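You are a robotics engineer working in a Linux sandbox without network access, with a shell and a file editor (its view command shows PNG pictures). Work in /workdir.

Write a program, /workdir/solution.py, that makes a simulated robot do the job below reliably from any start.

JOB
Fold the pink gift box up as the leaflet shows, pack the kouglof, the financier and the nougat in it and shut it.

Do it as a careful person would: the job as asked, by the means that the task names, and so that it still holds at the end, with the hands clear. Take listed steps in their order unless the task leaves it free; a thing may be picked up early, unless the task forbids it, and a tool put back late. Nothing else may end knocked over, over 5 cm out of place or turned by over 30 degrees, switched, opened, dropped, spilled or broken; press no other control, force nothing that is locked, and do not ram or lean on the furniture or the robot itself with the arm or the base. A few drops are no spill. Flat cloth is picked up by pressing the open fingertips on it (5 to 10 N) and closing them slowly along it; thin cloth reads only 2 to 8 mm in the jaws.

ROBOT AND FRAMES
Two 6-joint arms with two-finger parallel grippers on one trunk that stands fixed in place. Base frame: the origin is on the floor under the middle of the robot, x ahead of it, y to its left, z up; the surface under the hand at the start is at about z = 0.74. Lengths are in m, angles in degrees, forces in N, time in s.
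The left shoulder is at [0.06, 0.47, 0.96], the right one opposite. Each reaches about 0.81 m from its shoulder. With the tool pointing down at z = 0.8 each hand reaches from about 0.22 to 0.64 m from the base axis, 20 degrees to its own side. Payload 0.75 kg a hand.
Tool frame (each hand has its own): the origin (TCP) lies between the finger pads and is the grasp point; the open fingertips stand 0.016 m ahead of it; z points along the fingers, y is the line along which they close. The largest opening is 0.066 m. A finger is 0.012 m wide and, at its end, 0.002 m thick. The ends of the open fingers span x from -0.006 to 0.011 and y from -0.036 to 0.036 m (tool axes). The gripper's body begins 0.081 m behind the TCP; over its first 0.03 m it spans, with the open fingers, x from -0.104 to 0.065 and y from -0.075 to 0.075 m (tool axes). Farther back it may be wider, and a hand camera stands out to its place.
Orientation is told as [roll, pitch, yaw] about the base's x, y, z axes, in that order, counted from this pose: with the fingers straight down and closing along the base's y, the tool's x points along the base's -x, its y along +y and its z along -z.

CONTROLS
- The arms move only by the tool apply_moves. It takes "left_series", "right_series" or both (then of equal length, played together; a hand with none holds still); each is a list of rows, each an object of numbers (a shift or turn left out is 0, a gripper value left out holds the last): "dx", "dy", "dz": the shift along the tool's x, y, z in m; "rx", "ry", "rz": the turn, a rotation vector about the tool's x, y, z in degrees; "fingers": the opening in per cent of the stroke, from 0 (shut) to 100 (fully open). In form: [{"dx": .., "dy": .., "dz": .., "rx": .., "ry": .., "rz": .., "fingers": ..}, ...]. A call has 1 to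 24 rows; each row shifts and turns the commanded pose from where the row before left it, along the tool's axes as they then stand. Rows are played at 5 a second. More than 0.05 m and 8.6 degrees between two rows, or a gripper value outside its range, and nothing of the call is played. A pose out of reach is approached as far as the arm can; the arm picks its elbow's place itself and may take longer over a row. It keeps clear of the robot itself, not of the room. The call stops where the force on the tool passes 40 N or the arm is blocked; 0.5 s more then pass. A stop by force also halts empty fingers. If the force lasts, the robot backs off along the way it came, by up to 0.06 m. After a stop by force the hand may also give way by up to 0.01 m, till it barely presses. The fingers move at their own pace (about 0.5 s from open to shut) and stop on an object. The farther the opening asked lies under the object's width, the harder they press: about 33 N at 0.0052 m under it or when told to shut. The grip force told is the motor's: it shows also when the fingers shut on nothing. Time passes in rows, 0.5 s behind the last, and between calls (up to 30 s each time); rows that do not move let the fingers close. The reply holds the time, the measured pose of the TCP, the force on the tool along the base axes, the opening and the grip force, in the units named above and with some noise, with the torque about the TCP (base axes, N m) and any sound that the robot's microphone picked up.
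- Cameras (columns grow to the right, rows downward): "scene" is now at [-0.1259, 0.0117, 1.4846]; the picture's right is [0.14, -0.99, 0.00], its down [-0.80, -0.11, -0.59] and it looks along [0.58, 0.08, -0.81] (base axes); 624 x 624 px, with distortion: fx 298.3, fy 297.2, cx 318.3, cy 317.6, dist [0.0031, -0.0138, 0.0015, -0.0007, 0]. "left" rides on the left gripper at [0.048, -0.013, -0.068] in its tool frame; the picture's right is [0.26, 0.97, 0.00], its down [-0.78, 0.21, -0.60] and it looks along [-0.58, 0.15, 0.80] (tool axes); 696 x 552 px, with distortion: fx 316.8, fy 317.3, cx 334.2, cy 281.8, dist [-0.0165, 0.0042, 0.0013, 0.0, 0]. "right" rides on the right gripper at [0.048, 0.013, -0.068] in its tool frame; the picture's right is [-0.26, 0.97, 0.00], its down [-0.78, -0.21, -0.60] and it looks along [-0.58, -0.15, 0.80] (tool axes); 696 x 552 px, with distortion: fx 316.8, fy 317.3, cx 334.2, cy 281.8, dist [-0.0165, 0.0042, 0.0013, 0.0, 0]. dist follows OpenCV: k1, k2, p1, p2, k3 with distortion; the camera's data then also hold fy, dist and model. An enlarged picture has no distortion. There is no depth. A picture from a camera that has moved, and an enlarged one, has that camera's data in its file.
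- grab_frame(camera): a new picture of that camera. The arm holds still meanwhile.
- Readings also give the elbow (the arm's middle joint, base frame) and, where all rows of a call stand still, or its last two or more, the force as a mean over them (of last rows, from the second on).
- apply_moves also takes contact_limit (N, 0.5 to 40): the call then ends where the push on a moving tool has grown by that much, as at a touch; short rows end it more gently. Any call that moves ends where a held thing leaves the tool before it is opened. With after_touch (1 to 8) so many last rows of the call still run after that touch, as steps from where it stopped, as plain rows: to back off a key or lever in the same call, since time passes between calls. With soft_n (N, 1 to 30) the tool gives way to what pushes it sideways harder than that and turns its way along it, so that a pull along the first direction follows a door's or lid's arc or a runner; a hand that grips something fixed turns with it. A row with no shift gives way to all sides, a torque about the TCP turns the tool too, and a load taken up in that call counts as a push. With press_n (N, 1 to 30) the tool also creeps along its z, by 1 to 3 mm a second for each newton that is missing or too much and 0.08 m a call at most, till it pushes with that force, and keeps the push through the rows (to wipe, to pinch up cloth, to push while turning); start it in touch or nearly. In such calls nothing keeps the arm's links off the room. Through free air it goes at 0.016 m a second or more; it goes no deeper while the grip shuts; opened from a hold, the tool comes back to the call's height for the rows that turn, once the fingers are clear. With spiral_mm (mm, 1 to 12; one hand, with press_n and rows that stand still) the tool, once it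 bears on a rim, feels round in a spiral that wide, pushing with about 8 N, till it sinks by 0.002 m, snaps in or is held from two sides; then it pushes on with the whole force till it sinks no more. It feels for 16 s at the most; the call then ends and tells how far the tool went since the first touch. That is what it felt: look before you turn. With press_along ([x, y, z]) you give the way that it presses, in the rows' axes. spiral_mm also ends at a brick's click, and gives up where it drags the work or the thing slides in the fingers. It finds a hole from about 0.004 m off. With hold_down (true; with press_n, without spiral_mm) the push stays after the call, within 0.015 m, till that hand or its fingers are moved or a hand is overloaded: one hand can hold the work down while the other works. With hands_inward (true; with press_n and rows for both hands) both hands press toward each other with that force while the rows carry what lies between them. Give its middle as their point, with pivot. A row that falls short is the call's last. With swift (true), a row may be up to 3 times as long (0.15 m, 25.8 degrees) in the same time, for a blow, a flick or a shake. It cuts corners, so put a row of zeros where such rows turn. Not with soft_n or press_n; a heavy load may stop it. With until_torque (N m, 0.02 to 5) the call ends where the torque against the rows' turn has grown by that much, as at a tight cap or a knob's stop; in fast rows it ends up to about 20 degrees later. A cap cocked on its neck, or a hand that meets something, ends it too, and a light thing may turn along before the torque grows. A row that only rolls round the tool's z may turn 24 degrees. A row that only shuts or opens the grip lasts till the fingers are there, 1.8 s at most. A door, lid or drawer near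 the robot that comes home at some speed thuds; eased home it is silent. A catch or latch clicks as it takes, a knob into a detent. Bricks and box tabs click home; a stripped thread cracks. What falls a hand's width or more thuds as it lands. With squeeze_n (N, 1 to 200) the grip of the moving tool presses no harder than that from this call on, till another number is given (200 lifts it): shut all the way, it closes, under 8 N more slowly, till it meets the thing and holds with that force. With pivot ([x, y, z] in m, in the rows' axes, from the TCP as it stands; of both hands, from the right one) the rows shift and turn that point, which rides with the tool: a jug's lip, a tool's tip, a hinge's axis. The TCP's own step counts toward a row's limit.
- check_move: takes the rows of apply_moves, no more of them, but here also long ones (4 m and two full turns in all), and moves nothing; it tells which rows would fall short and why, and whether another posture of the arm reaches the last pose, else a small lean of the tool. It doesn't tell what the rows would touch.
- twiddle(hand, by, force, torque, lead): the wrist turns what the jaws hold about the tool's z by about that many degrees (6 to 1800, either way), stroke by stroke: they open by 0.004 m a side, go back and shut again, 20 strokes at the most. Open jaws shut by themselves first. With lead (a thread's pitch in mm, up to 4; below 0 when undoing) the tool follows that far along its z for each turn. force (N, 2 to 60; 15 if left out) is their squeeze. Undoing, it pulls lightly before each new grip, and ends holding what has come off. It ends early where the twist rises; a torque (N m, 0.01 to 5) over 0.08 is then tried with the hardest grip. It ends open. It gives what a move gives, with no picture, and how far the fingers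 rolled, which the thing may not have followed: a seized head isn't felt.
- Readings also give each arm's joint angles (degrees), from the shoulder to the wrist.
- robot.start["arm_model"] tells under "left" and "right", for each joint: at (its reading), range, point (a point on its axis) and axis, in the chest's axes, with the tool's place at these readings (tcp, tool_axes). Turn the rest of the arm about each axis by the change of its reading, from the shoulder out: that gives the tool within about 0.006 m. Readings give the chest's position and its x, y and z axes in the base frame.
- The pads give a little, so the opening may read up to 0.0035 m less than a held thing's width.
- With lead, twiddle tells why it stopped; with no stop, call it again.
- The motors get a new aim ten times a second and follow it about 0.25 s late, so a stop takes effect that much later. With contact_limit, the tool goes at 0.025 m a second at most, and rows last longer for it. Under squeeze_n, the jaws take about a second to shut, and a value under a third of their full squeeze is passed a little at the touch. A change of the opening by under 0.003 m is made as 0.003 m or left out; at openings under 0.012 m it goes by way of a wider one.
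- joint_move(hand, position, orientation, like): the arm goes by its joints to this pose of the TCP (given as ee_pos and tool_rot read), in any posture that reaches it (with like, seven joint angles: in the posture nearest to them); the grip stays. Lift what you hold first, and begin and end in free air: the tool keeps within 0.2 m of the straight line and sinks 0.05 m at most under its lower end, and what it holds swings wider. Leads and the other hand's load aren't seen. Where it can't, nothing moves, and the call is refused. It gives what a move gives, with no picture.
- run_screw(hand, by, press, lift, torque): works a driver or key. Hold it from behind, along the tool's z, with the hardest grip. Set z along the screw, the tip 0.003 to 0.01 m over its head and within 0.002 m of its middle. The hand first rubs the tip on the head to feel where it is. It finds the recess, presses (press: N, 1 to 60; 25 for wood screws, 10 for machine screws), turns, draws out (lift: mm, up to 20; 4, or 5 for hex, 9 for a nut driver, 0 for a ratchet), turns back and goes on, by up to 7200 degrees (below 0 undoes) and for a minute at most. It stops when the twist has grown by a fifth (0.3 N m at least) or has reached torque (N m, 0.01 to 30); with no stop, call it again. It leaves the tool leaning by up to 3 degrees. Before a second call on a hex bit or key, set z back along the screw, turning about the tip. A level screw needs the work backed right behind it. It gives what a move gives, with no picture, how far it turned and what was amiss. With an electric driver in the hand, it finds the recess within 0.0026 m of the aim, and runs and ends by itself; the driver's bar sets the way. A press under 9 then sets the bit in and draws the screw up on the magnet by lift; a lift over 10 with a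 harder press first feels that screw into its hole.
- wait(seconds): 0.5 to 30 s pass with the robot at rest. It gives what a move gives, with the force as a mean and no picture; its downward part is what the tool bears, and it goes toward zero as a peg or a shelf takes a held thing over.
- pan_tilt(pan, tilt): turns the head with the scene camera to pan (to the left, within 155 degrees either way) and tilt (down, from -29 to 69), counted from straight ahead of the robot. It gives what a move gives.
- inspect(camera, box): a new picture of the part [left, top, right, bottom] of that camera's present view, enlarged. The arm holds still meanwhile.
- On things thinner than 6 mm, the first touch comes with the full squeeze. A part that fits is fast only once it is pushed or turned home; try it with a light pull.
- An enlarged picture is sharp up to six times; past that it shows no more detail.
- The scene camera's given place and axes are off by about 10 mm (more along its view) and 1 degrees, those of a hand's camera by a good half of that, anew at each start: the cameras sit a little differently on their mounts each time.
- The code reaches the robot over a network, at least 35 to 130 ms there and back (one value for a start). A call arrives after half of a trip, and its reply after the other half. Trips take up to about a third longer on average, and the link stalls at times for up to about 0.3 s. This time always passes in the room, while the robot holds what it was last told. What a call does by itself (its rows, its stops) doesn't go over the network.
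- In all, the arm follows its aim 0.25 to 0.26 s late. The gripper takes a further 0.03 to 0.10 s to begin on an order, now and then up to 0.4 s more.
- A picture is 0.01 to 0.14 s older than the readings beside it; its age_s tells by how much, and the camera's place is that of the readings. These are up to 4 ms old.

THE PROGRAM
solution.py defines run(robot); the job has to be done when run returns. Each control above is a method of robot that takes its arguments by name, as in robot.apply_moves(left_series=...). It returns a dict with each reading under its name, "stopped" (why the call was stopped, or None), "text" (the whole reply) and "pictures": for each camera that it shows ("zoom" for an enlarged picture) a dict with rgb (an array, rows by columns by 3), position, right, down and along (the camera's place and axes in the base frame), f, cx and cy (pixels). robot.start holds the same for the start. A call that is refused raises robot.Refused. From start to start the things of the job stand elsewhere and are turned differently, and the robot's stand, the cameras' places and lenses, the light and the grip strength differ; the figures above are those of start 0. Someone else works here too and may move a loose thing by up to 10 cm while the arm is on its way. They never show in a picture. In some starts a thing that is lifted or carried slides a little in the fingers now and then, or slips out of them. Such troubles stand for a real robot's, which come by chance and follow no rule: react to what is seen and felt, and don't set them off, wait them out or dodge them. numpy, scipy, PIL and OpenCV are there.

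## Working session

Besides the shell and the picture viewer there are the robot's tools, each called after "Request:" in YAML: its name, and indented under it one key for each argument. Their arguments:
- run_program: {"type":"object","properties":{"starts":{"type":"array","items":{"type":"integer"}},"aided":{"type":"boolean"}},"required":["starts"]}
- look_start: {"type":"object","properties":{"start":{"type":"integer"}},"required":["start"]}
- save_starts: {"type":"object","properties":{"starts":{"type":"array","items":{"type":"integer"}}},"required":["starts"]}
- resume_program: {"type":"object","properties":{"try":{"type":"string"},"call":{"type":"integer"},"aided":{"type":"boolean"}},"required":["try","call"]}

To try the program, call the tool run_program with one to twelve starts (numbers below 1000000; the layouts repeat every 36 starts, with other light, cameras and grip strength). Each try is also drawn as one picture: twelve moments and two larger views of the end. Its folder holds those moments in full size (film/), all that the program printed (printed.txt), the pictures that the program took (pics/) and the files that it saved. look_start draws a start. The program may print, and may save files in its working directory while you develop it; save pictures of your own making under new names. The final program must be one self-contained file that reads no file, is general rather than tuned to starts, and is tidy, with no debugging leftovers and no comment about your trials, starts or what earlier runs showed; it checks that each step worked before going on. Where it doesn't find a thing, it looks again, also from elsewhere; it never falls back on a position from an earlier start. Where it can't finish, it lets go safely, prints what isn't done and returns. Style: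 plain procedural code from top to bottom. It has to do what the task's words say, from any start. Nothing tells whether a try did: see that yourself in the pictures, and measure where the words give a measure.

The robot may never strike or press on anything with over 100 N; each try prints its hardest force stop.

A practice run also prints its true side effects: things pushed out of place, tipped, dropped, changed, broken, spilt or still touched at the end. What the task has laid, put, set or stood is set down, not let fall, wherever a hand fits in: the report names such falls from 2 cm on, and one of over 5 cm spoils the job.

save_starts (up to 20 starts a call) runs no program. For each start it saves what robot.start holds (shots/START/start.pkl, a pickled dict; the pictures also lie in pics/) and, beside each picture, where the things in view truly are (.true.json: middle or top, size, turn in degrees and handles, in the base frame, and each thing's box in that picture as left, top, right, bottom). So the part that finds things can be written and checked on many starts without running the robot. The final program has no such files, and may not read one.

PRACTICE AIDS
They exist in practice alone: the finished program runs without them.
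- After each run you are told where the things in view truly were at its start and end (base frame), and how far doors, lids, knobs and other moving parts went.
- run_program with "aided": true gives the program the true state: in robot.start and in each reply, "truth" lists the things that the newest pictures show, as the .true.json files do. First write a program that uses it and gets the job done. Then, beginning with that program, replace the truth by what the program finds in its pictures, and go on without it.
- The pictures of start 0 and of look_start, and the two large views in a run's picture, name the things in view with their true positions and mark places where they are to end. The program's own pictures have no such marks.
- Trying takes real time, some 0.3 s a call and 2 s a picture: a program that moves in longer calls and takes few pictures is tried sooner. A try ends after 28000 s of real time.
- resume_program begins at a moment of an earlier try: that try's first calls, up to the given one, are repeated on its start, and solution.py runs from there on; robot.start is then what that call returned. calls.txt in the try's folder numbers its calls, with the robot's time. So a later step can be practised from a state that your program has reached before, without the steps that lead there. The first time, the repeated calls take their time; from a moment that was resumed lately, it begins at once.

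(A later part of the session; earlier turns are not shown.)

```bash
cd /workdir/src; cat a_base.py b_see.py
```

```text
"""Fold the pink gift box, pack the three cakes in it and shut it.

Lengths are in mm, angles in degrees, forces in N.  A pose is a pair: the point
midway between the fingertips, and the tool's axes as the columns of a matrix.
The box frame has u to the right along the box, v toward the lid and z up.
"""
import contextlib
import itertools
import math
import re
from types import SimpleNamespace

import cv2
import numpy as np
from scipy.optimize import least_squares
from scipy.spatial import cKDTree
from scipy.spatial.transform import Rotation

X, Y, Z = np.eye(3)
HANDS = {"left": 1, "right": -1}
TABLE = 740.0
CARD = 3.0

state = SimpleNamespace()


class Trouble(Exception):
    """A step did not go as planned."""


# ---------------------------------------------------------------- geometry

def vec(*values):
    return np.array(values, float)


def unit(v):
    return np.asarray(v, float) / np.linalg.norm(v)


def sin(angle):
    return math.sin(math.radians(angle))


def cos(angle):
    return math.cos(math.radians(angle))


def wrap(angle, period=360):
    return (angle + period / 2) % period - period / 2


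def turn(axis, angle):
    """Rotation about a unit axis."""
    return cv2.Rodrigues(np.asarray(axis, float) * math.radians(angle))[0]


def rotation_vector(matrix):
    return Rotation.from_matrix(matrix).as_rotvec(degrees=True)


def tool_axes(shaft, closing):
    """Tool axes for a hand that stands along `shaft` from its tips and closes along `closing`."""
    z = -unit(shaft)
    y = unit(closing - z * (closing @ z))
    return np.column_stack([np.cross(y, z), y, z])


def direction(azimuth, tilt):
    """Unit vector that leans by `tilt` from the vertical toward `azimuth`."""
    return vec(sin(tilt) * cos(azimuth), sin(tilt) * sin(azimuth), cos(tilt))


# ---------------------------------------------------------------- arm model

UPPER_ARM, ELBOW_SET, FOREARM = math.hypot(300, 60), math.degrees(math.atan2(60, 300)), 300.0
WRIST_TO_TIPS = vec(3.5, 0, 215.7)
TCP_TO_TIPS = vec(3.5, 0, 16)
FLANGE = np.array([[0, 0, 1.0], [0, 1, 0], [-1, 0, 0]])
TOOL_DOWN = np.diag([-1.0, 1, -1])
JOINT_LOW = vec(-170, -100, 8, -165, 4, -172)
JOINT_HIGH = vec(170, 68, 172, 165, 123, 172)
STIFFNESS = vec(1500, 5300, 3500, 1000, 1200, 500)  # N mm per degree
FRICTION = vec(0.25, 0.66, 0.43, 0.15, 0.15, 0.3)   # degrees by which a moving joint trails
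DROOP = vec(0, 2.3, 1.7, 3.3, 3.2, 0) / 1000        # degrees by which a joint sinks per mm of lever to the hand
OPEN = 66.0


def shoulder(hand):
    return vec(60, 470 * HANDS[hand], 960)


def chain(hand, q):
    """Pose of the tool, and a point on and the direction of each joint's axis."""
    side, base = HANDS[hand], shoulder(hand)
    waist = turn(Z, -side * q[0])
    elbow = base + waist @ turn(Y, q[1] + ELBOW_SET) @ Z * UPPER_ARM
    forearm = waist @ turn(Y, q[1] + q[2] - 90)
    wrist = elbow + forearm[:, 0] * FOREARM
    rolled = forearm @ turn(X, -side * q[3])
    bent = rolled @ turn(Y, q[4])
    axes = bent @ turn(X, -side * q[5]) @ FLANGE
    pivots = np.array([base, base, elbow, wrist, wrist, wrist])
    lines = np.array([-side * Z, waist[:, 1], waist[:, 1], -side * forearm[:, 0], rolled[:, 1], -side * bent[:, 0]])
    return (wrist + axes @ WRIST_TO_TIPS, axes), pivots, lines


def forward(hand, q):
    return chain(hand, q)[0]


def inverse(hand, pose):
    """Joint angles for a pose; NaN where the arm is too short."""
    side = HANDS[hand]
    wrist = pose[0] - pose[1] @ WRIST_TO_TIPS - shoulder(hand)
    cosine = (wrist @ wrist - UPPER_ARM ** 2 - FOREARM ** 2) / (2 * UPPER_ARM * FOREARM)
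    if cosine > 1:
        return np.full(6, np.nan)
    azimuth, bend = math.degrees(math.atan2(wrist[1], wrist[0])), math.degrees(math.acos(cosine))
    lean = math.degrees(math.atan2(math.hypot(*wrist[:2]), wrist[2])
                        - math.atan2(FOREARM * sin(bend), UPPER_ARM + FOREARM * cosine))
    m = (turn(Z, azimuth) @ turn(Y, lean + bend - 90)).T @ pose[1] @ FLANGE.T
    roll, pitch, spin = np.degrees([math.atan2(m[1, 0], -m[2, 0]), math.acos(np.clip(m[0, 0], -1, 1)),
                                    math.atan2(m[0, 1], m[0, 2])])
    return vec(-side * azimuth, lean - ELBOW_SET, bend + ELBOW_SET, -side * roll, pitch, -side * spin)


def deflection(hand, q, push):
    """By how much each joint's command has to lead for the hand to bear its own weight and to exert a force."""
    (point, axes), pivots, lines = chain(hand, q)
    return (DROOP * np.cross(lines, point - 140 * axes[:, 2] - pivots)[:, 2]
            + np.cross(lines, point - pivots) @ push / STIFFNESS)


def reachable(hand, pose, margin=0.0):
    q = inverse(hand, pose) - state.arms[hand].offset
    return bool(np.all((q > JOINT_LOW + margin) & (q < JOINT_HIGH - margin)))


# ---------------------------------------------------------------- motion

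def call(name, **arguments):
    reply = getattr(state.robot, name)(**arguments)
    if "left_ee_pos" in reply:
        state.reading = reply
    state.clicks += bool(re.search(r"heard:.*click", reply["text"]))
    return reply


def read_pose(hand):
    axes = Rotation.from_euler("xyz", state.reading[hand + "_tool_rot"], degrees=True).as_matrix() @ TOOL_DOWN
    return 1000 * np.array(state.reading[hand + "_ee_pos"]) + axes @ TCP_TO_TIPS, axes


def read_joints(hand):
    return inverse(hand, read_pose(hand))


def actual(hand):
    """Where the tool really is: the readings corrected by the calibration."""
    return forward(hand, read_joints(hand) + state.arms[hand].offset)


def force(hand):
    return np.array(state.reading[hand + "_ft_force"])


def gap(hand):
    return 1000 * state.reading[hand + "_finger_gap"]


def resume_from_here(hand):
    """Take the arm's present pose as its aim.

    offset: true minus read joint angles; sag: what the joints' model misses; way: each joint's last direction.
    """
    arm, read = state.arms[hand], read_joints(hand)
    arm.push, arm.sag, arm.way = np.zeros(3), np.zeros(6), np.zeros(6)
    lead = deflection(hand, read, arm.push) * (hand not in state.holds)
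    arm.command, arm.aim, arm.joints = forward(hand, read + lead), actual(hand), read + arm.offset + lead


def key(point, axes, opening=None, push=(0, 0, 0)):
    """A waypoint: a pose, the opening there, and the force that the tips are to exert there."""
    return SimpleNamespace(pose=(np.asarray(point, float), axes), opening=opening, push=np.asarray(push, float))


def between(a, b, share):
    twist = rotation_vector(a[1].T @ b[1])
    return a[0] + (b[0] - a[0]) * share, a[1] @ turn(twist, share)


def distance(a, b, step, angle):
    """The number of rows that it takes from pose a to pose b."""
    return max(np.linalg.norm(b[0] - a[0]) / step, np.linalg.norm(rotation_vector(a[1].T @ b[1])) / angle)


def interpolate(hand, keys, step, angle):
    arm = state.arms[hand]
    last, rows = key(*arm.aim, arm.opening, arm.push), []
    for k in keys:
        opening = last.opening if k.opening is None else k.opening
        count = max(1, math.ceil(max(distance(last.pose, k.pose, step, angle), abs(opening - last.opening) / 25,
                                     np.linalg.norm(k.push - last.push) / 5) - 1e-6))
        for share in np.arange(1, count + 1) / count:
            rows.append(key(*between(last.pose, k.pose, share), last.opening + (opening - last.opening) * share,
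                            last.push + (k.push - last.push) * share))
        last = rows[-1]
    return rows


def compensate(hand, row):
    """The pose to command so that the soft, sticky joints come to this row and exert its force."""
    arm = state.arms[hand]
    if not reachable(hand, row.pose):
        raise Trouble("the %s arm does not reach %s" % (hand, np.round(row.pose[0])))
    q = inverse(hand, row.pose)
    q = q + deflection(hand, q, row.push) - arm.sag
    arm.way = np.clip(arm.way + (q - arm.joints) / 0.06, -1, 1)
    arm.joints, arm.aim, arm.push, arm.opening = q, row.pose, row.push, row.opening
    return forward(hand, q - arm.offset + arm.way * FRICTION)


def series(hand, commands):
    arm, rows = state.arms[hand], []
    for (point, axes), opening in commands:
        start, frame = arm.command
        shift = frame.T @ (point - start - (axes - frame) @ TCP_TO_TIPS) / 1000
        values = [*shift, *rotation_vector(frame.T @ axes), np.clip(100 * opening / OPEN, 0, 100)]
        rows.append(dict(zip(("dx", "dy", "dz", "rx", "ry", "rz", "fingers"), map(float, values))))
        arm.command = point, axes
    return rows


def in_short_steps(commands):
    """The commands, each a pose and an opening for each hand, with more between those that lie too far apart."""
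    last, result = {hand: state.arms[hand].command for hand in commands[0]}, []
    for command in commands:
        parts = max(1, math.ceil(max(distance(last[hand], pose, 46, 8.2) for hand, (pose, _) in command.items())))
        result += [{hand: (between(last[hand], pose, part / parts), opening) for hand, (pose, opening) in command.items()}
                   for part in range(1, parts + 1)]
        last = {hand: pose for hand, (pose, _) in command.items()}
    return result


def anchor(hand):
    """Give the command anew as an absolute pose, since the robot changes it at a stop or near its own body."""
    arm = state.arms[hand]
    if distance(actual(hand), arm.aim, 9, 3) > 1:
        resume_from_here(hand)
    point, axes = arm.command
    with contextlib.suppress(state.robot.Refused):
        call("joint_move", hand=hand, position=((point - axes @ TCP_TO_TIPS) / 1000).tolist(), like=state.reading[hand + "_joint angles"],
             orientation=Rotation.from_matrix(axes @ TOOL_DOWN).as_euler("xyz", degrees=True).tolist())


def play(paths, **options):
    """Play rows, given for one hand or both, in calls of at most 24."""
    for hand, rows in paths.items():
        for row in rows:
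            if not reachable(hand, row.pose):
                raise Trouble("the %s arm does not reach %s" % (hand, np.round(row.pose[0])))
    queue = [{hand: (compensate(hand, row), row.opening) for hand, rows in paths.items() for row in rows[i:i + 1] or rows[-1:]}
             for i in range(max(map(len, paths.values())))]
    while queue:
        queue, before = in_short_steps(queue), {hand: vars(arm).copy() for hand, arm in state.arms.items()}
        rows = {hand + "_series": series(hand, [command[hand] for command in queue[:24]]) for hand in queue[0]}
        stopped = call("apply_moves", **rows, **options)["stopped"]
        if not stopped:
            queue = queue[24:]
            continue
        for hand in HANDS:
            resume_from_here(hand)
        row = re.search(r"row (\d+).*held thing left", stopped)
        if state.carrying or not row:
            raise Trouble("a move was stopped: " + stopped)
        # Card that slides off a finger is no mishap: the other hand takes up its hold again, and the move goes on.
        for hand, arm in state.arms.items():
            vars(arm).update(before[hand], command=arm.command)
        idle = {hand: (arm["command"], arm["opening"]) for hand, arm in before.items() if hand not in paths}
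        waiting = {hand: (state.arms[hand].command, opening) for hand, (_, opening) in queue[int(row.group(1)) - 1].items()}
        queue = [{**idle, **command} for command in [waiting] * 3 + queue[int(row.group(1)) - 1:]]


def move(hand, *keys, step=30.0, angle=7.0, **options):
    """Go through waypoints on straight lines, by at most `step` and `angle` a row."""
    play({hand: interpolate(hand, keys, step, angle)}, **options)


def joint_rows(hand, first, last):
    """Rows that go from one waypoint to another by the joints, which is safe from the wrist's limits."""
    start, end = inverse(hand, first.pose), inverse(hand, last.pose)
    probes = [forward(hand, start + (end - start) * share) for share in np.linspace(0, 1, 9)]
    count = math.ceil(8 * max(distance(a, b, 36, 7.2) for a, b in zip(probes, probes[1:])) - 1e-3)
    opening = state.arms[hand].opening if last.opening is None else last.opening
    return [key(*forward(hand, start + (end - start) * i / count), opening) for i in range(1, count + 1)]


def here(hand):
    arm = state.arms[hand]
    return key(*arm.aim, arm.opening)


def swing(hand, goal):
    if not reachable(hand, goal.pose):
        raise Trouble("the %s arm does not reach %s" % (hand, np.round(goal.pose[0])))
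    return joint_rows(hand, here(hand), goal) or [goal]


def settle(hand, tolerance=1.8, bearing=np.zeros(3)):
    """Make up for what the joints' model misses here, except in the direction in which the tips bear on something."""
    arm = state.arms[hand]
    for _ in range(3):
        point, axes = actual(hand)
        point = point - bearing * ((point - arm.aim[0]) @ bearing)
        if np.linalg.norm(point - arm.aim[0]) < tolerance:
            return
        arm.sag = arm.sag + 0.7 * (inverse(hand, (point, axes)) - inverse(hand, arm.aim))
        play({hand: [key(*arm.aim, arm.opening, arm.push)] * 2})


# ---------------------------------------------------------------- box model

def panel_table():
    """Each panel's parent, a point on its hinge, the way it points and its outline, on the flat blank."""
    def mirrored(half):
        return half + [(-u, v) for u, v in reversed(half)]

    panels = {
        "floor": (None, (0, 0), (0, 1), mirrored([(108.2, -51.5), (108.2, 51.5)])),
        "front": ("floor", (0, -51.5), (0, -1),
                  mirrored([(4, -98.6), (9, -102.5), (11, -108.8), (105.3, -108.8), (105.3, -51.5)])),
        "back": ("floor", (0, 51.5), (0, 1), mirrored([(105.3, 51.5), (105.3, 109.3)])),
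        "lid": ("back", (0, 109.3), (0, 1), mirrored([(97.3, 109.3), (97.3, 209)])),
        "flap": ("lid", (0, 209), (0, 1),
                 mirrored([(92.2, 209), (92.2, 238), (89.5, 249), (82, 257.5), (70, 260.8)])),
    }
    ear = [(105.3, 54.3), (148.5, 54.3), (152.5, 58), (152.5, 91), (127.3, 105.2), (105.3, 106.7)]
    wing = [(97.3, 111.5), (105, 113), (117, 119.5), (130, 132.5), (145.7, 154.5), (145.7, 185.5), (97.3, 202)]
    for side, s in (("left", -1), ("right", 1)):
        for name, parent, hinge, outline in (
                ("front ear", "front", 105.3, [(u, -v) for u, v in reversed(ear)]),
                ("back ear", "back", 105.3, ear),
                ("wing", "lid", 97.3, wing),
                ("outer", "floor", 108.2, [(108.2, -52.5), (166.3, -52.5), (166.3, 52.5), (108.2, 52.5)]),
                ("top", side + " outer", 166.3, [(166.3, -48.5), (173.2, -48.5), (173.2, 48.5), (166.3, 48.5)]),
                ("inner", side + " top", 173.2, [(173.2, -48.3), (229, -46), (229, -9.5), (231.5, -9.5),
                                                 (231.5, 9.5), (229, 9.5), (229, 46), (173.2, 48.3)])):
            panels[side + " " + name] = (parent, (s * hinge, 0), (s, 0), [(s * u, v) for u, v in outline[::s]])
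    return {name: SimpleNamespace(parent=parent, hinge=vec(*hinge, CARD / 2), outward=vec(*outward, 0),
                                  outline=np.array([(u, v, CARD / 2) for u, v in outline]))
            for name, (parent, hinge, outward, outline) in panels.items()}


PANELS = panel_table()
HINGES = list(PANELS)[1:]


def placements(box):
    """For each panel, the rotation and shift that take it from the flat blank into the room."""
    placed = {"floor": (turn(Z, box["yaw"]), vec(box["x"], box["y"], TABLE))}
    for name in HINGES:
        panel = PANELS[name]
        axes, shift = placed[panel.parent]
        fold = turn(vec(panel.outward[1], -panel.outward[0], 0), box[name])
        placed[name] = axes @ fold, shift + axes @ (panel.hinge - fold @ panel.hinge)
    return placed


def flat_box(x, y, yaw):
    return {"x": x, "y": y, "yaw": yaw, **dict.fromkeys(HINGES, 0.0)}


def corners(box):
    return [PANELS[name].outline @ axes.T + shift for name, (axes, shift) in placements(box).items()]


def at(u, v, z):
    """A point of the box frame, in the room."""
    return vec(state.box["x"], state.box["y"], TABLE) + along(u, v, z)


def along(u, v, z):
    """A direction of the box frame, in the room."""
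    return turn(Z, state.box["yaw"]) @ vec(u, v, z)


def silhouette(outlines, shape):
    mask = np.zeros(shape[:2], np.uint8)
    for outline in outlines:
        cv2.fillPoly(mask, [np.round(outline * 8).astype(np.int32)], 1, shift=3)
    return mask


PANEL_MAPS = np.array([silhouette([2 * panel.outline[:, :2] + 540], (1080, 1080)) for panel in PANELS.values()], bool)


def on_panel(number, points):
    """Whether points of the flat blank lie on a panel."""
    cells = np.clip(np.round(2 * points[..., :2] + 540), 0, 1079).astype(int)
    return PANEL_MAPS[number, cells[..., 1], cells[..., 0]]


def border_samples(spacing=5.0):
    """Points on the panels' borders: their panel's number, place and outward direction on the flat blank."""
    samples = []
    for number, panel in enumerate(PANELS.values()):
        for a, b in zip(panel.outline, np.roll(panel.outline, -1, axis=0)):
            count, normal = int(np.linalg.norm(b - a) / spacing), unit(np.cross(b - a, Z))
            normal *= -1 if on_panel(number, (a + b) / 2 + normal) else 1
            samples += [(number, *(a + (b - a) * (i + 0.5) / count), *normal) for i in range(count)]
    samples = np.array(samples)
    return samples[:, 0].astype(int), samples[:, 1:4], samples[:, 4:]


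BORDER_PANEL, BORDER_POINT, BORDER_NORMAL = border_samples()
BORDER_CUT = ~np.any([on_panel(number, BORDER_POINT + BORDER_NORMAL) for number in range(len(PANELS))], axis=0)


def stacked(box):
    return [np.array(part) for part in zip(*placements(box).values())]


def border(box, eye, chosen=slice(None)):
    """Border points on the faces that look toward `eye`, with the outward direction and the face's normal at each."""
    axes, shifts = (part[BORDER_PANEL[chosen]] for part in stacked(box))
    points = np.einsum("nij,nj->ni", axes, BORDER_POINT[chosen]) + shifts
    faces = axes[:, :, 2] * np.sign(np.sum((eye - points) * axes[:, :, 2], axis=1, keepdims=True))
    return points + faces * CARD / 2, np.einsum("nij,nj->ni", axes, BORDER_NORMAL[chosen]), faces


def first_hit(box, eye, points):
    """The share of the way from the eye to each point at which the line of sight meets the card."""
    axes, shifts = stacked(box)
    origins, rays = np.einsum("pi,pij->pj", eye - shifts, axes)[:, None], (points - eye) @ axes
    shares = (CARD / 2 - origins[..., 2]) / (rays[..., 2] + 1e-9)
    hits = on_panel(np.arange(len(axes))[:, None], origins + rays * shares[..., None])
    return np.where(hits, shares, np.inf).min(0)


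# ---------------------------------------------------------------- pictures

def colour_maps(rgb):
    """For each pixel: how surely it is the card's pink, and whether it is the robot's grey."""
    red, green, blue = np.moveaxis(np.log(rgb + 8), -1, 0)
    tint = blue - green + 0.75 * (red - green)
    wood = tint[(rgb[..., 0] > 0.6 * np.percentile(rgb[..., 0], 90)) & (tint > -0.28)]
    contrast = np.clip((262 - rgb[..., 1]) / 45, 0.3, 1)
    level = (np.percentile(wood, 12) + 0.02) * contrast if wood.size else 0
    grey = (red - blue < np.interp(rgb[..., 0], (70, 130), (0.36, 0.05))) & (rgb[..., 1] < 215)
    return np.dstack([np.clip((tint - level - 0.05 * contrast) / (0.13 * contrast), 0, 1) * ~grey, grey]).astype(np.float32)


def as_view(picture, camera):
    """A picture with its lens and told place; for a hand's camera also its place in the tool."""
    left, _, right = np.linalg.svd(np.array([picture["right"], picture["down"], picture["along"]]).T)
    rgb = cv2.GaussianBlur(picture["rgb"].astype(np.float32), (0, 0), 0.7)
    view = SimpleNamespace(camera=camera, rgb=rgb, colours=colour_maps(rgb), told=(1000 * np.array(picture["position"]), left @ right),
                           focal=vec(picture["f"], picture.get("fy", picture["f"])),
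                           centre=vec(picture["cx"], picture["cy"]), dist=picture.get("dist", [0] * 5))
    if camera in HANDS:
        point, axes = read_pose(camera)
        view.joints = read_joints(camera)
        view.told = axes.T @ (view.told[0] - point), axes.T @ view.told[1]
    view.pose = camera_pose(view)
    return view


def camera_pose(view, mount=None, offset=None):
    mount = state.mounts[view.camera] if mount is None else mount
    point, axes = view.told[0] + view.told[1] @ mount[3:], view.told[1] @ turn(mount[:3], 1)
    if view.camera not in HANDS:
        return point, axes
    tips, tool = forward(view.camera, view.joints + (state.arms[view.camera].offset if offset is None else offset))
    return tips + tool @ point, tool @ axes


def project(view, points, pose=None):
    origin, axes = pose or view.pose
    local = (points - origin) @ axes
    x, y = np.moveaxis(np.clip(local[..., :2] / np.maximum(local[..., 2:], 1), -1.8, 1.8), -1, 0)
    k1, k2, p1, p2, k3 = view.dist
    r2 = np.minimum(x * x + y * y, 2.4)
    gain = 1 + k1 * r2 + k2 * r2 ** 2 + k3 * r2 ** 3
    return view.centre + view.focal * np.stack([x * gain + 2 * p1 * x * y + p2 * (r2 + 2 * x * x),
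                                                y * gain + p1 * (r2 + 2 * y * y) + 2 * p2 * x * y], -1)


def sample(image, pixels):
    pixels = pixels.astype(np.float32)
    return cv2.remap(image, pixels[..., 0], pixels[..., 1], cv2.INTER_LINEAR, borderMode=cv2.BORDER_CONSTANT)


def photograph(camera):
    return as_view(call("grab_frame", camera=camera)["pictures"][camera], camera)


def close_up(points, margin=25):
    """An enlarged picture of the head camera that holds these points."""
    pixels = project(state.overview, np.asarray(points))
    low, high = pixels.min(0), pixels.max(0)
    size = state.overview.rgb.shape[0]
    half = int(min(max(52, (high - low).max() / 2 + margin / 3), size / 2 - 1))
    u, v = np.clip((low + high) / 2, half, size - half).astype(int).tolist()
    reply = call("inspect", camera="scene", box=[u - half, v - half, u + half, v + half])
    return as_view(reply["pictures"]["zoom"], "scene")


def search(view, box, reach, turns, cell=4.0):
    """The shift and turn on the table that lay the box's silhouette best on the pink in a picture."""
    eye, size = view.pose[0], int(310 / cell)
    span = int(reach / cell) + size
    grid = np.arange(-span, span + 1) * cell
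    gx, gy = np.meshgrid(box["x"] + grid, box["y"] + grid)
    pixels = project(view, np.dstack([gx, gy, np.full_like(gx, TABLE + CARD)]))
    score = sample(2 * view.colours[..., 0] + view.colours[..., 1] - 1, pixels)
    found = []
    for yaw in box["yaw"] + np.asarray(turns):
        shadows = [eye[:2] + (c[:, :2] - eye[:2]) * (eye[2] - TABLE - CARD) / (eye[2] - c[:, 2:])
                   for c in corners({**box, "yaw": yaw})]
        inside = silhouette([(s - (box["x"], box["y"])) / cell + size for s in shadows], (2 * size + 1,) * 2)
        around = cv2.dilate(inside, np.ones((13, 13), np.uint8))
        template = 2 * inside.astype(np.float32) - around
        _, best, _, (i, j) = cv2.minMaxLoc(cv2.matchTemplate(score, template, cv2.TM_CCORR))
        found.append((best / around.sum(), grid[i + size], grid[j + size], yaw))
    quality, dx, dy, yaw = max(found)
    return {**box, "x": box["x"] + dx, "y": box["y"] + dy, "yaw": yaw}, quality


def expected_edges(view, box, pose=None):
    """Where the pink should be seen to end, at the table or at a cut face: sample numbers, pixels and normals."""
    pose = pose or view.pose
    points, outward, faces = border(box, pose[0])
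    sight = (pose[0] - points) / np.linalg.norm(pose[0] - points, axis=1, keepdims=True)
    across = np.cross(sight, np.cross(outward, faces))
    across *= np.sign(np.sum(across * outward, axis=1, keepdims=True)) / np.linalg.norm(across, axis=1, keepdims=True)
    inner, near, far = first_hit(box, pose[0], np.r_[points - 2 * outward, points + 3 * across, points + 6 * across]).reshape(3, -1)
    cut_face = BORDER_CUT & (np.sum(outward * sight, axis=1) > 0.45) & (near > 1)
    chosen = np.flatnonzero((inner > 1) & (np.sum(faces * sight, axis=1) > 0.12) & (cut_face | np.isinf(near) & np.isinf(far)))
    pixels = project(view, points[chosen], pose)
    tangents = project(view, (points + np.cross(outward, faces))[chosen], pose) - pixels
    normals = tangents[:, ::-1] * (1, -1) / (np.linalg.norm(tangents, axis=1, keepdims=True) + 1e-9)
    normals *= np.sign(np.sum(normals * (project(view, (points + across)[chosen], pose) - pixels), axis=1, keepdims=True))
    return chosen, pixels, normals


def edge_profiles(view, pixels, normals, reach):
    """Offsets along the normals, how clearly the pink ends at each, and whether the robot is in the way there."""
    offsets = np.arange(-reach - 3, reach + 3.1, 0.5)
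    if not len(pixels):
        return offsets[6:-6], *np.zeros((2, 0, len(offsets) - 12))
    pink, grey = np.moveaxis(sample(view.colours, pixels[:, None] + normals[:, None] * offsets[:, None]), -1, 0)
    hidden = np.minimum(grey[:, 9:-3], grey[:, 12:])
    strength = (pink[:, :-12] + pink[:, 3:-9] + pink[:, 5:-7] - pink[:, 7:-5] - 2 * pink[:, 9:-3]) / 3
    return offsets[6:-6], np.maximum(strength, 0) * (1 - hidden), hidden


def find_edges(view, box, reach, pose=None):
    """Where the pink ends near its expected edges: sample numbers, pixels and normals."""
    chosen, pixels, normals = expected_edges(view, box, pose)
    offsets, strength, _ = edge_profiles(view, pixels, normals, reach)
    best = np.argmax(strength - 0.3 * np.abs(offsets) / reach, axis=1)
    weights = np.maximum(strength - 0.3, 0) ** 2 * (np.abs(offsets - offsets[best, None]) < 2.2)
    found = weights.max(1) > 0.02
    shifts = weights[found] @ offsets / weights[found].sum(1)
    return chosen[found], pixels[found] + normals[found] * shifts[:, None], normals[found]


def agreement(view, box, reach=2):
    """The expected edges that the picture bears out, less a share of those that it belies."""
    _, strength, hidden = edge_profiles(view, *expected_edges(view, box)[1:], reach)
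    return np.sum(strength.max(1, initial=0) - 0.35 * (1 - hidden.max(1, initial=0)))


def edge_errors(view, box, edges, pose=None):
    pose = pose or view.pose
    chosen, pixels, normals = edges
    return np.sum((project(view, border(box, pose[0], chosen)[0], pose) - pixels) * normals, axis=1)


def robust_fit(errors, spread, noise, guess=0, rounds=10):
    """Parameters, near zero by `spread`, that make the errors small; outliers count little."""
    def residuals(x):
        e = errors(x * spread) / noise
        return np.r_[np.sign(e) * np.sqrt(np.log1p(e * e)), x]

    return least_squares(residuals, guess / spread, max_nfev=rounds, xtol=1e-3).x * spread


def fit_box(view, box, spreads, reaches=(14, 7, 4, 3)):
    """Fit the named entries of the box to a picture; also tell which border samples agree."""
    names, spread, start = list(spreads), vec(*spreads.values()), dict(box)

    def changed(x):
        return {**start, **{name: start[name] + d for name, d in zip(names, x)}}

    x = np.zeros(len(names))
    for reach in reaches:
        edges = find_edges(view, changed(x), reach)
        if len(edges[0]) < 12:
            return start, []
        x = robust_fit(lambda x: edge_errors(view, changed(x), edges), spread, max(1.0, reach / 4), x)
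    return changed(x), edges[0][np.abs(edge_errors(view, changed(x), edges)) < 1.5]


def read_box(view, box, loose):
    """The box as a picture shows it.  The hinges named in `loose` may be anywhere within their ranges."""
    spreads = {"x": 6, "y": 6, "yaw": 3, **{name: 1.5 for name in HINGES if abs(box[name]) > 1.5}}
    box = fit_box(view, box, {"x": 6, "y": 6, "yaw": 3}, (14, 7))[0]
    for name, (low, high) in loose.items():
        box = max(({**box, name: angle} for angle in np.arange(low, high + 1, 1.5)),
                  key=lambda b: agreement(view, b) - abs(b[name] - box[name]) / 40)
    return fit_box(view, box, {**spreads, **dict.fromkeys(loose, 4)}, (8, 4, 3))


def fit_camera(view, box, reaches):
    """The camera's pose as the flat blank's outline tells it, and the edges that tell so."""
    pose = view.pose
    for reach in reaches:
        edges = find_edges(view, box, reach, pose)
        if len(edges[0]) < 30:
            return None

        def changed(x, start=pose):
            return start[0] + x[3:], start[1] @ turn(x[:3], 1)

        pose = changed(robust_fit(lambda x: edge_errors(view, box, edges, changed(x)), vec(3, 3, 3, 15, 15, 15),
                                  max(0.7, reach / 5)))
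    good = np.abs(edge_errors(view, box, edges, pose)) < 1.5
    return tuple(part[good] for part in edges) if good.sum() > max(30, 0.6 * len(good)) else None
```

```bash
cd /workdir/src; cat bz_things.py c_cal.py cy_station.py cz_room.py
```

```text
# ---------------------------------------------------------------- the other things on the table

CAKES = {"financier": vec(56, 28, 18), "kouglof": vec(46, 46, 23), "nougat": vec(32, 32, 21)}
DISH_TOP = TABLE + 4


def top_view(view, image, centre, reach, cell):
    """A level square about `centre` as an image shows it; its columns grow with x, its rows with y."""
    grid = cell * np.arange(-(reach // cell), reach // cell + 1)
    points = centre + np.dstack([*np.meshgrid(grid, grid), np.zeros((len(grid),) * 2)])
    return sample(image, project(view, points)), points


def rectangle(centre, length, width, yaw):
    return centre + np.array([(1, 1, 0), (1, -1, 0), (-1, -1, 0), (-1, 1, 0)]) * (length / 2, width / 2, 0) @ turn(Z, yaw).T


def slopes(image, blur):
    smooth = cv2.GaussianBlur(image.astype(np.float32), (0, 0), blur)
    return np.dstack(np.gradient(smooth))


def cake_pattern(name, yaw, cell):
    """The edges of a cake's top."""
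    half = int(44 / cell)
    if name == "kouglof":
        radius = cell * np.hypot(*np.mgrid[-half:half + 1, -half:half + 1])
        shape = np.interp(radius, (5, 8, 15, 21), (-1.5, 1, 1, 0))
    else:
        shape = silhouette([rectangle(0, *(CAKES[name][:2] - 1), yaw)[:, :2] / cell + half], (2 * half + 1,) * 2)
    edges = slopes(shape, 1)
    return edges / np.linalg.norm(edges, axis=2).sum()


def match_cake(view, name, near, reach):
    """The cake in a picture, within `reach` of a place: how well it matches (up to 1), its foot and its yaw."""
    height, cell = CAKES[name][2], 1 if reach < 60 else 2
    rgb, points = top_view(view, view.rgb, near + Z * height, reach + 44, cell)
    red, green, blue = np.moveaxis(np.log(rgb + 25), -1, 0)
    edges = slopes(4 * (green - red) if name == "financier" else np.minimum(green, blue), 1.2 / cell) / cell
    edges /= np.maximum(np.linalg.norm(edges, axis=2, keepdims=True), 0.025)
    found, half = [], int(44 / cell)
    for yaw in range(0, {"financier": 180, "kouglof": 1, "nougat": 90}[name], 3 * cell):
        _, best, _, (i, j) = cv2.minMaxLoc(cv2.matchTemplate(edges, cake_pattern(name, yaw, cell), cv2.TM_CCORR))
        found.append(SimpleNamespace(quality=best, foot=points[j + half, i + half] - Z * height, yaw=yaw))
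    return max(found, key=lambda cake: cake.quality)


def largest_patch(mask, points):
    """The table points of a mask's largest connected part, thin lines left out."""
    count, labels, stats, _ = cv2.connectedComponentsWithStats(cv2.morphologyEx(np.uint8(mask), cv2.MORPH_OPEN, np.ones((5, 5))))
    return points[labels == 1 + np.argmax(stats[1:, cv2.CC_STAT_AREA])] if count > 1 else np.zeros((0, 3))


def filled(centre, length, width, yaw, spacing=12):
    """Points that cover a level rectangle."""
    sides = [np.linspace(-size / 2, size / 2, 2 + int(size / spacing)) for size in (length, width)]
    return centre + np.array(list(itertools.product(*sides, [0]))) @ turn(Z, yaw).T


def bounding_rectangle(points, height):
    centre, size, yaw = cv2.minAreaRect(points[:, :2].astype(np.float32))
    return vec(*centre, TABLE + height), *size, yaw


def survey_table():
    """Find the dish, the slate and the leaflet, which the box and the hands have to keep clear of."""
    for _ in range(3):
        view = state.overview = photograph("scene")
        layers, points = top_view(view, np.dstack([view.rgb, view.colours[..., 0]]), vec(450, 100, TABLE), 560, 3)
        red, green, blue = np.moveaxis(np.log(layers[..., :3] + 8), -1, 0)
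        x, y = points[..., 0], points[..., 1]
        table = (x > 215) & (x < 740)
        tint = blue - green + 0.5 * (red - green)
        dish = largest_patch(table & (y < 150) & (tint < np.median(tint[table]) - 0.22) & (red > np.median(red[table]) - 0.3), points)
        if len(dish) * 9 > 12000:
            break
    else:
        raise Trouble("the cake dish is not in sight")
    centre, length, width, yaw = bounding_rectangle(dish, 5)
    state.dish = np.r_[filled(centre, length + 4, width + 4, yaw), filled(centre + 20 * Z, length - 50, width - 50, yaw)]
    state.fixtures = np.zeros((0, 3))
    slate = largest_patch((x > 290) & (x < 660) & (y > 300) & (red < np.median(red[table]) - 0.3), points)
    if len(slate):
        slate = slate[slate[:, 1] < slate[:, 1].min() + 50]
        state.fixtures = filled(vec(slate[:, 0].mean() - 10, slate[:, 1].min() + 40, TABLE + 5), 310, 84, 0)
    blank = silhouette([(c[:, :2] - points[0, 0, :2]) / 3 for c in corners(state.box)], x.shape)
    drawings = (layers[..., 3] > 0.9) & (x > 500) & (y > -200) & (y < slate[:, 1].min(initial=600) - 30)
    drawings &= ~cv2.dilate(blank, np.ones((7, 7))).astype(bool)
    drawings = points[cv2.erode(np.uint8(drawings), np.ones((9, 9))) > 0]
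    state.leaflet = drawings[:, 0].min() - 28 if len(drawings) else 700
    across = drawings[drawings[:, 0] < state.leaflet + 140, 1] if len(drawings) else vec(0, 300)
    sheet = [(state.leaflet + 0.2 * z, y, TABLE + z) for y in np.arange(across.min() - 40, across.max() + 50, 15)
             for z in range(0, 281, 20)]
    state.fixtures = np.r_[state.fixtures, sheet]
    state.obstacles = np.r_[state.fixtures, state.dish]


def support(view, box):
    """How much of the outline that should be in sight a picture bears out, up to 1."""
    _, strength, hidden = edge_profiles(view, *expected_edges(view, box)[1:], 2)
    return np.sum(strength.max(1, initial=0) > 0.35) / (8 + np.sum(1 - hidden.max(1, initial=0)))


def look(loose=None, *alternatives, camera=None):
    """Bring the box's model up to date.

    `loose` gives the range of each hinge that may have turned far, each alternative other angles that hinges may have taken.
    """
    def read(*guesses):
        view = photograph(camera) if camera else close_up(np.vstack([part for guess in guesses for part in corners(guess)]), 60)
        boxes = [read_box(view, guess, loose or {})[0] for guess in guesses]
        quality, box = max(((support(view, box), box) for box in boxes), key=lambda reading: reading[0])
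        again = read_box(view, box, loose or {})[0] if quality < 0.75 else box
        return max((quality, box), (support(view, again) - 0.03, again), key=lambda reading: reading[0])

    quality, box = read(state.box, *[{**state.box, **angles} for angles in alternatives])
    if quality < 0.65:
        overview = photograph("scene")
        moved = [search(overview, guess, 130, range(-40, 41, 4))[0] for guess in (state.box, box)]
        quality, box = max((quality + 0.05, box), read(*moved), key=lambda reading: reading[0])
    if quality < 0.25:
        raise Trouble("the box is not in sight")
    state.box, state.support = box, quality


# ---------------------------------------------------------------- calibration

MOUNT_SPREAD = {"scene": vec(1, 1, 1, 8, 8, 12), "left": vec(0.6, 0.6, 0.6, 4, 4, 6), "right": vec(0.6, 0.6, 0.6, 4, 4, 6)}
OFFSET_SPREAD = vec(1.5, 1.5, 1.5, 3, 3, 3)


def park_key(hand):
    return key((270, 430 * HANDS[hand], 985), TOOL_DOWN, OPEN)


def find_blank():
    """Look for the flat blank on the whole table."""
    for _ in range(3):
        state.overview = photograph("scene")
        box, quality = search(state.overview, flat_box(360, 160, -90), 260, range(-180, 180, 4))
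        if quality > 0.3:
            return box
    raise Trouble("the flat box is not in sight")


def survey_poses(hand, count):
    """Poses, as unlike as may be, from which a hand's camera looks down on the blank."""
    far = max(540, max(c[:, 0].max() for c in corners(state.box)) - 20)
    found = []
    for (u, v), height, azimuth, tilt, spin in itertools.product(
            ((-130, 50), (0, 110), (130, 50), (-150, -30), (150, -30)), (95, 165), range(0, 360, 45), (12, 30, 46), range(0, 360, 45)):
        axes = tool_axes(direction(azimuth, tilt), direction(spin, 90))
        look = axes @ unit((-0.3, 0, 0.95))
        if look[2] > -0.78:
            continue
        pose = at(u, v, 0) + look * height / look[2], axes
        wrist = pose[0] - axes @ WRIST_TO_TIPS
        q = inverse(hand, pose)
        if (reachable(hand, pose, 14) and abs(q[3]) < 95 and q[4] > 25 and pose[0][0] > 235
                and max(wrist[0], pose[0][0] + 60) + 50 < far and np.linalg.norm(wrist - shoulder(hand)) > 260):
            found.append(q)
    if len(found) < 3 * count:
        raise Trouble("the %s hand cannot look at the blank" % hand)
    found = np.array(found)
    scaled = found / (25, 35, 60, 35, 35, 90)
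    picked = [np.argmin(np.abs(scaled - np.median(scaled, axis=0)).sum(1))]
    while len(picked) < count:
        picked.append(np.argmax(np.linalg.norm(scaled[:, None] - scaled[picked], axis=2).min(1)))
    return [forward(hand, q) for q in sorted(found[picked], key=lambda q: q[5] + q[3] / 2)]


def adjust(shots):
    """Fit the joints' offsets, the cameras' mounts and the blank's place to all edges seen so far."""
    cameras, boxes = list(state.mounts), list({id(box): box for _, box, _ in shots}.values())
    spread = np.r_[np.concatenate([MOUNT_SPREAD[c] for c in cameras]), OFFSET_SPREAD, OFFSET_SPREAD,
                   np.tile((30, 30, 4), len(boxes))]
    starts = [vec(box["x"], box["y"], box["yaw"]) for box in boxes]

    def apply(x):
        state.mounts = dict(zip(cameras, x[:18].reshape(3, 6)))
        for hand, offset in zip(HANDS, x[18:30].reshape(2, 6)):
            state.arms[hand].offset = offset
        for box, start, change in zip(boxes, starts, x[30:].reshape(-1, 3)):
            box["x"], box["y"], box["yaw"] = start + change
        for view, _, _ in shots:
            view.pose = camera_pose(view)

    def errors(x):
        apply(x)
        return np.concatenate([edge_errors(*shot) for shot in shots])

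    x = np.zeros(len(spread))
    for noise in (12, 4, 2):
        x = robust_fit(errors, spread, noise, x, 15)
    apply(x)


def survey_shot(view, box):
    """Match one picture with the flat blank, though its camera's place is known only roughly."""
    told = view.pose
    seen, _ = search(view, box, 70, range(-12, 13, 2))
    back = turn(Z, box["yaw"] - seen["yaw"])
    view.pose = back @ (told[0] - (seen["x"], seen["y"], 0)) + (box["x"], box["y"], 0), back @ told[1]
    edges = fit_camera(view, box, (24, 14, 8, 4, 3))
    view.pose = told
    return edges and (view, box, edges)


def calibrate(hand):
    """Learn where the hand really is from how its camera sees the flat blank."""
    for _ in range(3):
        box = state.box = find_blank()
        shots = [survey_shot(close_up(np.vstack(corners(box))), box)]
        for pose in survey_poses(hand, 8):
            play({hand: swing(hand, key(*pose, OPEN)) + [key(*pose, OPEN)]})
            shots.append(survey_shot(photograph(hand), box))
        play({hand: swing(hand, park_key(hand))})
        shots = [shot for shot in shots if shot]
        if len(shots) > 4 and spread_of(place(find_blank()) - place(box)) < 17:
            break
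    else:
        raise Trouble("the %s hand's camera does not make out the flat box" % hand)
    state.shots += shots
    adjust(state.shots)
    state.box, state.overview.pose = dict(box), camera_pose(state.overview)
    for name in HANDS:
        resume_from_here(name)
        anchor(name)


def begin(robot):
    state.robot, state.reading, state.shots = robot, robot.start, []
    state.carrying, state.holds, state.clicks, state.station = False, {}, 0, None
    state.arms = {hand: SimpleNamespace(offset=np.zeros(6), opening=OPEN, idle=0, held_at=0) for hand in HANDS}
    for hand in HANDS:
        resume_from_here(hand)
    state.mounts = {camera: np.zeros(6) for camera in MOUNT_SPREAD}
    play({hand: swing(hand, park_key(hand)) for hand in HANDS})
    call("pan_tilt", pan=10, tilt=53)


# ---------------------------------------------------------------- room for the box

def place(box=None):
    return vec(*[(box or state.box)[name] for name in ("x", "y", "yaw")])


def spread_of(change):
    """How far a change of place moves the box's ends."""
    return np.hypot(*change[:2]) + 2.5 * abs(change[2])


def clearances(places):
    """For each place, how far the low parts of the box would be from the other things."""
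    points = border({**state.box, "x": 0, "y": 0, "yaw": 0}, 2000 * Z)[0][::2]
    low = points[points[:, 2] < TABLE + 28] @ (1, 1j, 0)
    places = np.asarray(places)
    moved = low * np.exp(1j * np.radians(places[:, 2:])) + places @ [[1], [1j], [0]]
    ground = cKDTree(state.obstacles[state.obstacles[:, 2] < TABLE + 10, :2])
    return np.minimum(ground.query(np.dstack([moved.real, moved.imag]), distance_upper_bound=30)[0].min(1), 30)


def station(wish, weights, brink=65):
    """The place (x, y, yaw) nearest to the wished one at which the box lies clear of the other things.

    Its middle keeps `brink` behind where the blank first lay, since the table may end there.
    """
    changes = np.array(list(itertools.product(range(-40, 61, 10), range(-80, 221, 10), range(-15, 16, 5))))
    places = wish + changes
    costs = (np.linalg.norm(changes * weights, axis=1) + 30 * np.maximum(16 - clearances(places), 0)
             + 5 * np.maximum(min(wish[0], state.front_edge + brink) - places[:, 0], 0))
    return places[np.argmin(costs)]


def route(goal):
    """Places along a short way from the box's present place to `goal` that passes the other things."""
    start, routes = place(), []
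    least = min(14, clearances([start])[0])
    for dx, dy, share in itertools.product((0, -25, 25, -50, 50), (0, -25, 25, -50, 50, 90), (0.5, 0.1, 0.9)):
        via = start + (goal - start) * (0.5, 0.5, share) + (dx, dy, 0)
        way = np.r_[np.linspace(start, via, 7), np.linspace(via, goal, 7)[1:]]
        cost = np.hypot(dx, dy) + 20 * abs(share - 0.5) + 15 * np.sum(np.maximum(least - clearances(way), 0))
        routes.append((cost, len(routes), way))
    return min(routes)[2]


def carried(waypoint, way, newtons=0):
    """The waypoints of a hand that moves with the box along a way, pressing it on the table with some force."""
    start, track = place(), [waypoint]
    for stop in way:
        rotation = turn(Z, stop[2] - start[2])
        point = vec(*stop[:2], 0) + rotation @ (waypoint.pose[0] - (*start[:2], 0))
        onward = point - track[-1].pose[0]
        track.append(key(point, rotation @ waypoint.pose[1], waypoint.opening,
                         newtons * (0.48 * onward / (np.linalg.norm(onward) + 1e-3) - Z)))
    return track[1:]


# ---------------------------------------------------------------- room for the hands

HAND_BLOCKS = np.array([((-34, -75, -116), (27, 75, -97)), ((-108, -21, -151), (-34, 21, -112)),
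                        ((28, -23, -100), (66, 23, -60)), ((-35, -35, -250), (35, 35, -116)),
                        ((-25, -30, -97), (22, 30, -60))], float)
HAND_POINTS = np.concatenate([list(itertools.product(*[np.linspace(a, b, 2 + int((b - a) / 22)) for a, b in zip(*block)]))
                              for block in HAND_BLOCKS] + [[(0, 0, -depth) for depth in range(20, 60, 10)]])
PLATFORM = vec(170, 833)  # the front and the top of the robot's stand


def panel_points(number, panel, spacing=9):
    outline = panel.outline[:, :2].astype(np.float32)
    grid = itertools.product(*[np.arange(low + 4, high, spacing) for low, high in zip(outline.min(0), outline.max(0))])
    inside = [(u, v, CARD / 2) for u, v in grid if cv2.pointPolygonTest(outline, (float(u), float(v)), False) > 0]
    return np.array(inside + list(BORDER_POINT[BORDER_PANEL == number]))


PANEL_POINTS = {name: panel_points(number, panel) for number, (name, panel) in enumerate(PANELS.items())}


def box_points(folds=None, ignore=()):
    placed = placements({**state.box, **(folds or {})})
    return np.concatenate([PANEL_POINTS[name] @ axes.T + shift for name, (axes, shift) in placed.items()
                           if name not in ignore])


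def hand_points(pose):
    return pose[0] + HAND_POINTS @ pose[1].T


def distance_to_hand(waypoint, points, tips=0):
    """How near the points come to the hand, leaving out the fingers' last `tips` mm."""
    local = (points - waypoint.pose[0]) @ waypoint.pose[1]
    local = local[np.sum((local + 120 * Z) ** 2, axis=1) < 170 ** 2]
    depth, opening = -local[:, 2], OPEN if waypoint.opening is None else waypoint.opening
    taper = np.clip(depth, 0, 71)
    fingers = np.column_stack([np.abs(local[:, 0] + taper / 20) - TIP_HALF_WIDTH - 0.31 * taper,
                               np.abs(np.abs(local[:, 1]) - opening / 2 - 1 - taper / 5) - 1 - taper / 5,
                               np.maximum(tips - depth, depth - 97)])
    outside = np.concatenate([np.maximum(HAND_BLOCKS[:4, :1] - local, local - HAND_BLOCKS[:4, 1:]), [fingers]])
    return np.min(np.linalg.norm(np.maximum(outside, 0), axis=2) + np.minimum(outside.max(2), 0), initial=40)


def distance_to_cake(waypoint, points):
    """How near the points come to a cake in the fingers."""
    if not state.carrying:
        return np.inf
    apart = points - waypoint.pose[0]
    return np.maximum(np.hypot(*apart.T[:2]) - 34, np.abs(apart[:, 2] - 7) - 12).min()


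def margins(hand, waypoint, cloud, tips):
    """What is left to the joints' limits and to all that the hand might hit; 15 is ample."""
    q = np.nan_to_num(inverse(hand, waypoint.pose) - state.arms[hand].offset, nan=-200)
    body = hand_points(waypoint.pose)
    commanded = hand_points(forward(hand, q + state.arms[hand].offset + deflection(hand, q, waypoint.push))) if waypoint.push.any() else body
    other = hand_points(state.arms["left" if hand == "right" else "right"].aim)
    room = np.r_[np.minimum(q - JOINT_LOW, JOINT_HIGH - q) * (1, 2, 1, 1, 1, 1),
                 np.maximum(commanded[:, 0] - PLATFORM[0], commanded[:, 2] - PLATFORM[1]).min() - 12,
                 body[:, 2].min() - TABLE - 5,
                 distance_to_hand(waypoint, state.obstacles, tips) - 6]
    if cloud is None:
        return room
    return np.r_[room, distance_to_hand(waypoint, other) - 12,
                 min(distance_to_hand(waypoint, cloud, tips) * 1.2, distance_to_cake(waypoint, cloud))]


def strain(hand, waypoints, cloud, tips=22):
    """Zero for waypoints with ample room; it grows as they come near a limit or a thing."""
    least = np.min([margins(hand, waypoint, cloud, tips) for waypoint in waypoints], axis=0)
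    jumps = np.diff([inverse(hand, waypoint.pose) for waypoint in waypoints], axis=0)
    return (np.sum(np.maximum(15 - least, 0) ** 2)
            + 1000 * (np.any(least[:6] < (0, 0, 0, 40, 6, 0)) or np.any(np.abs(jumps) > 140)))


def easiest(hand, plan, *choices, ignore=(), folds=None, moving=False):
    """The choices for which plan(*choices) gives the waypoints with the most room; earlier ones are preferred.

    With `moving`, the box goes along with the hand from the second waypoint on.
    """
    def cost(waypoints):
        if moving:
            return strain(hand, waypoints[:2], cloud) + strain(hand, waypoints[2:], None)
        return strain(hand, waypoints, cloud)

    cloud = box_points(folds, ignore)
    options = list(itertools.product(*choices))
    strains = [cost(plan(*option)) + 8 * rank / len(options) for rank, option in enumerate(options)]
    return options[int(np.argmin(strains))]


def travel(hand, goal):
    """Go to a waypoint through free air, over or around whatever is in the way."""
    anchor(hand)
    state.arms[hand].sag = np.zeros(6)
    start, cloud, routes = here(hand), box_points(), []
    for rise, toward, bow in ((0, 0, 0), (0, 40, 0), (0, 0, 60), (0, 0, 120), (40, 0, 0), (40, 0, 100), (50, 50, 0),
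                              (100, 0, 0), (100, 100, 0), (150, 60, 0), (170, 170, 0), (230, 0, 0)):
        top = max(start.pose[0][2], goal.pose[0][2]) + rise
        way = [key(k.pose[0] + Z * (top - k.pose[0][2]) * (rise > 0) + vec(-0.3, 0.4 * HANDS[hand], 0) * toward
                   * (k.pose[0][0] > 300), k.pose[1], goal.opening) for k in (start, goal)]
        if bow:
            point, axes = forward(hand, np.nan_to_num(inverse(hand, way[0].pose) + inverse(hand, way[1].pose)) / 2)
            way.insert(1, key((point[0] - bow, point[1], top), axes, goal.opening))
        if all(reachable(hand, k.pose) for k in (*way, goal)):
            rows = [row for a, b in zip([start] + way, way + [goal]) for row in joint_rows(hand, a, b)] or [goal]
            routes.append((strain(hand, rows, cloud, 0) + 2 * len(rows), len(routes), rows))
    if not routes:
        raise Trouble("the %s arm does not reach %s" % (hand, np.round(goal.pose[0])))
    play({hand: min(routes)[2]})
```

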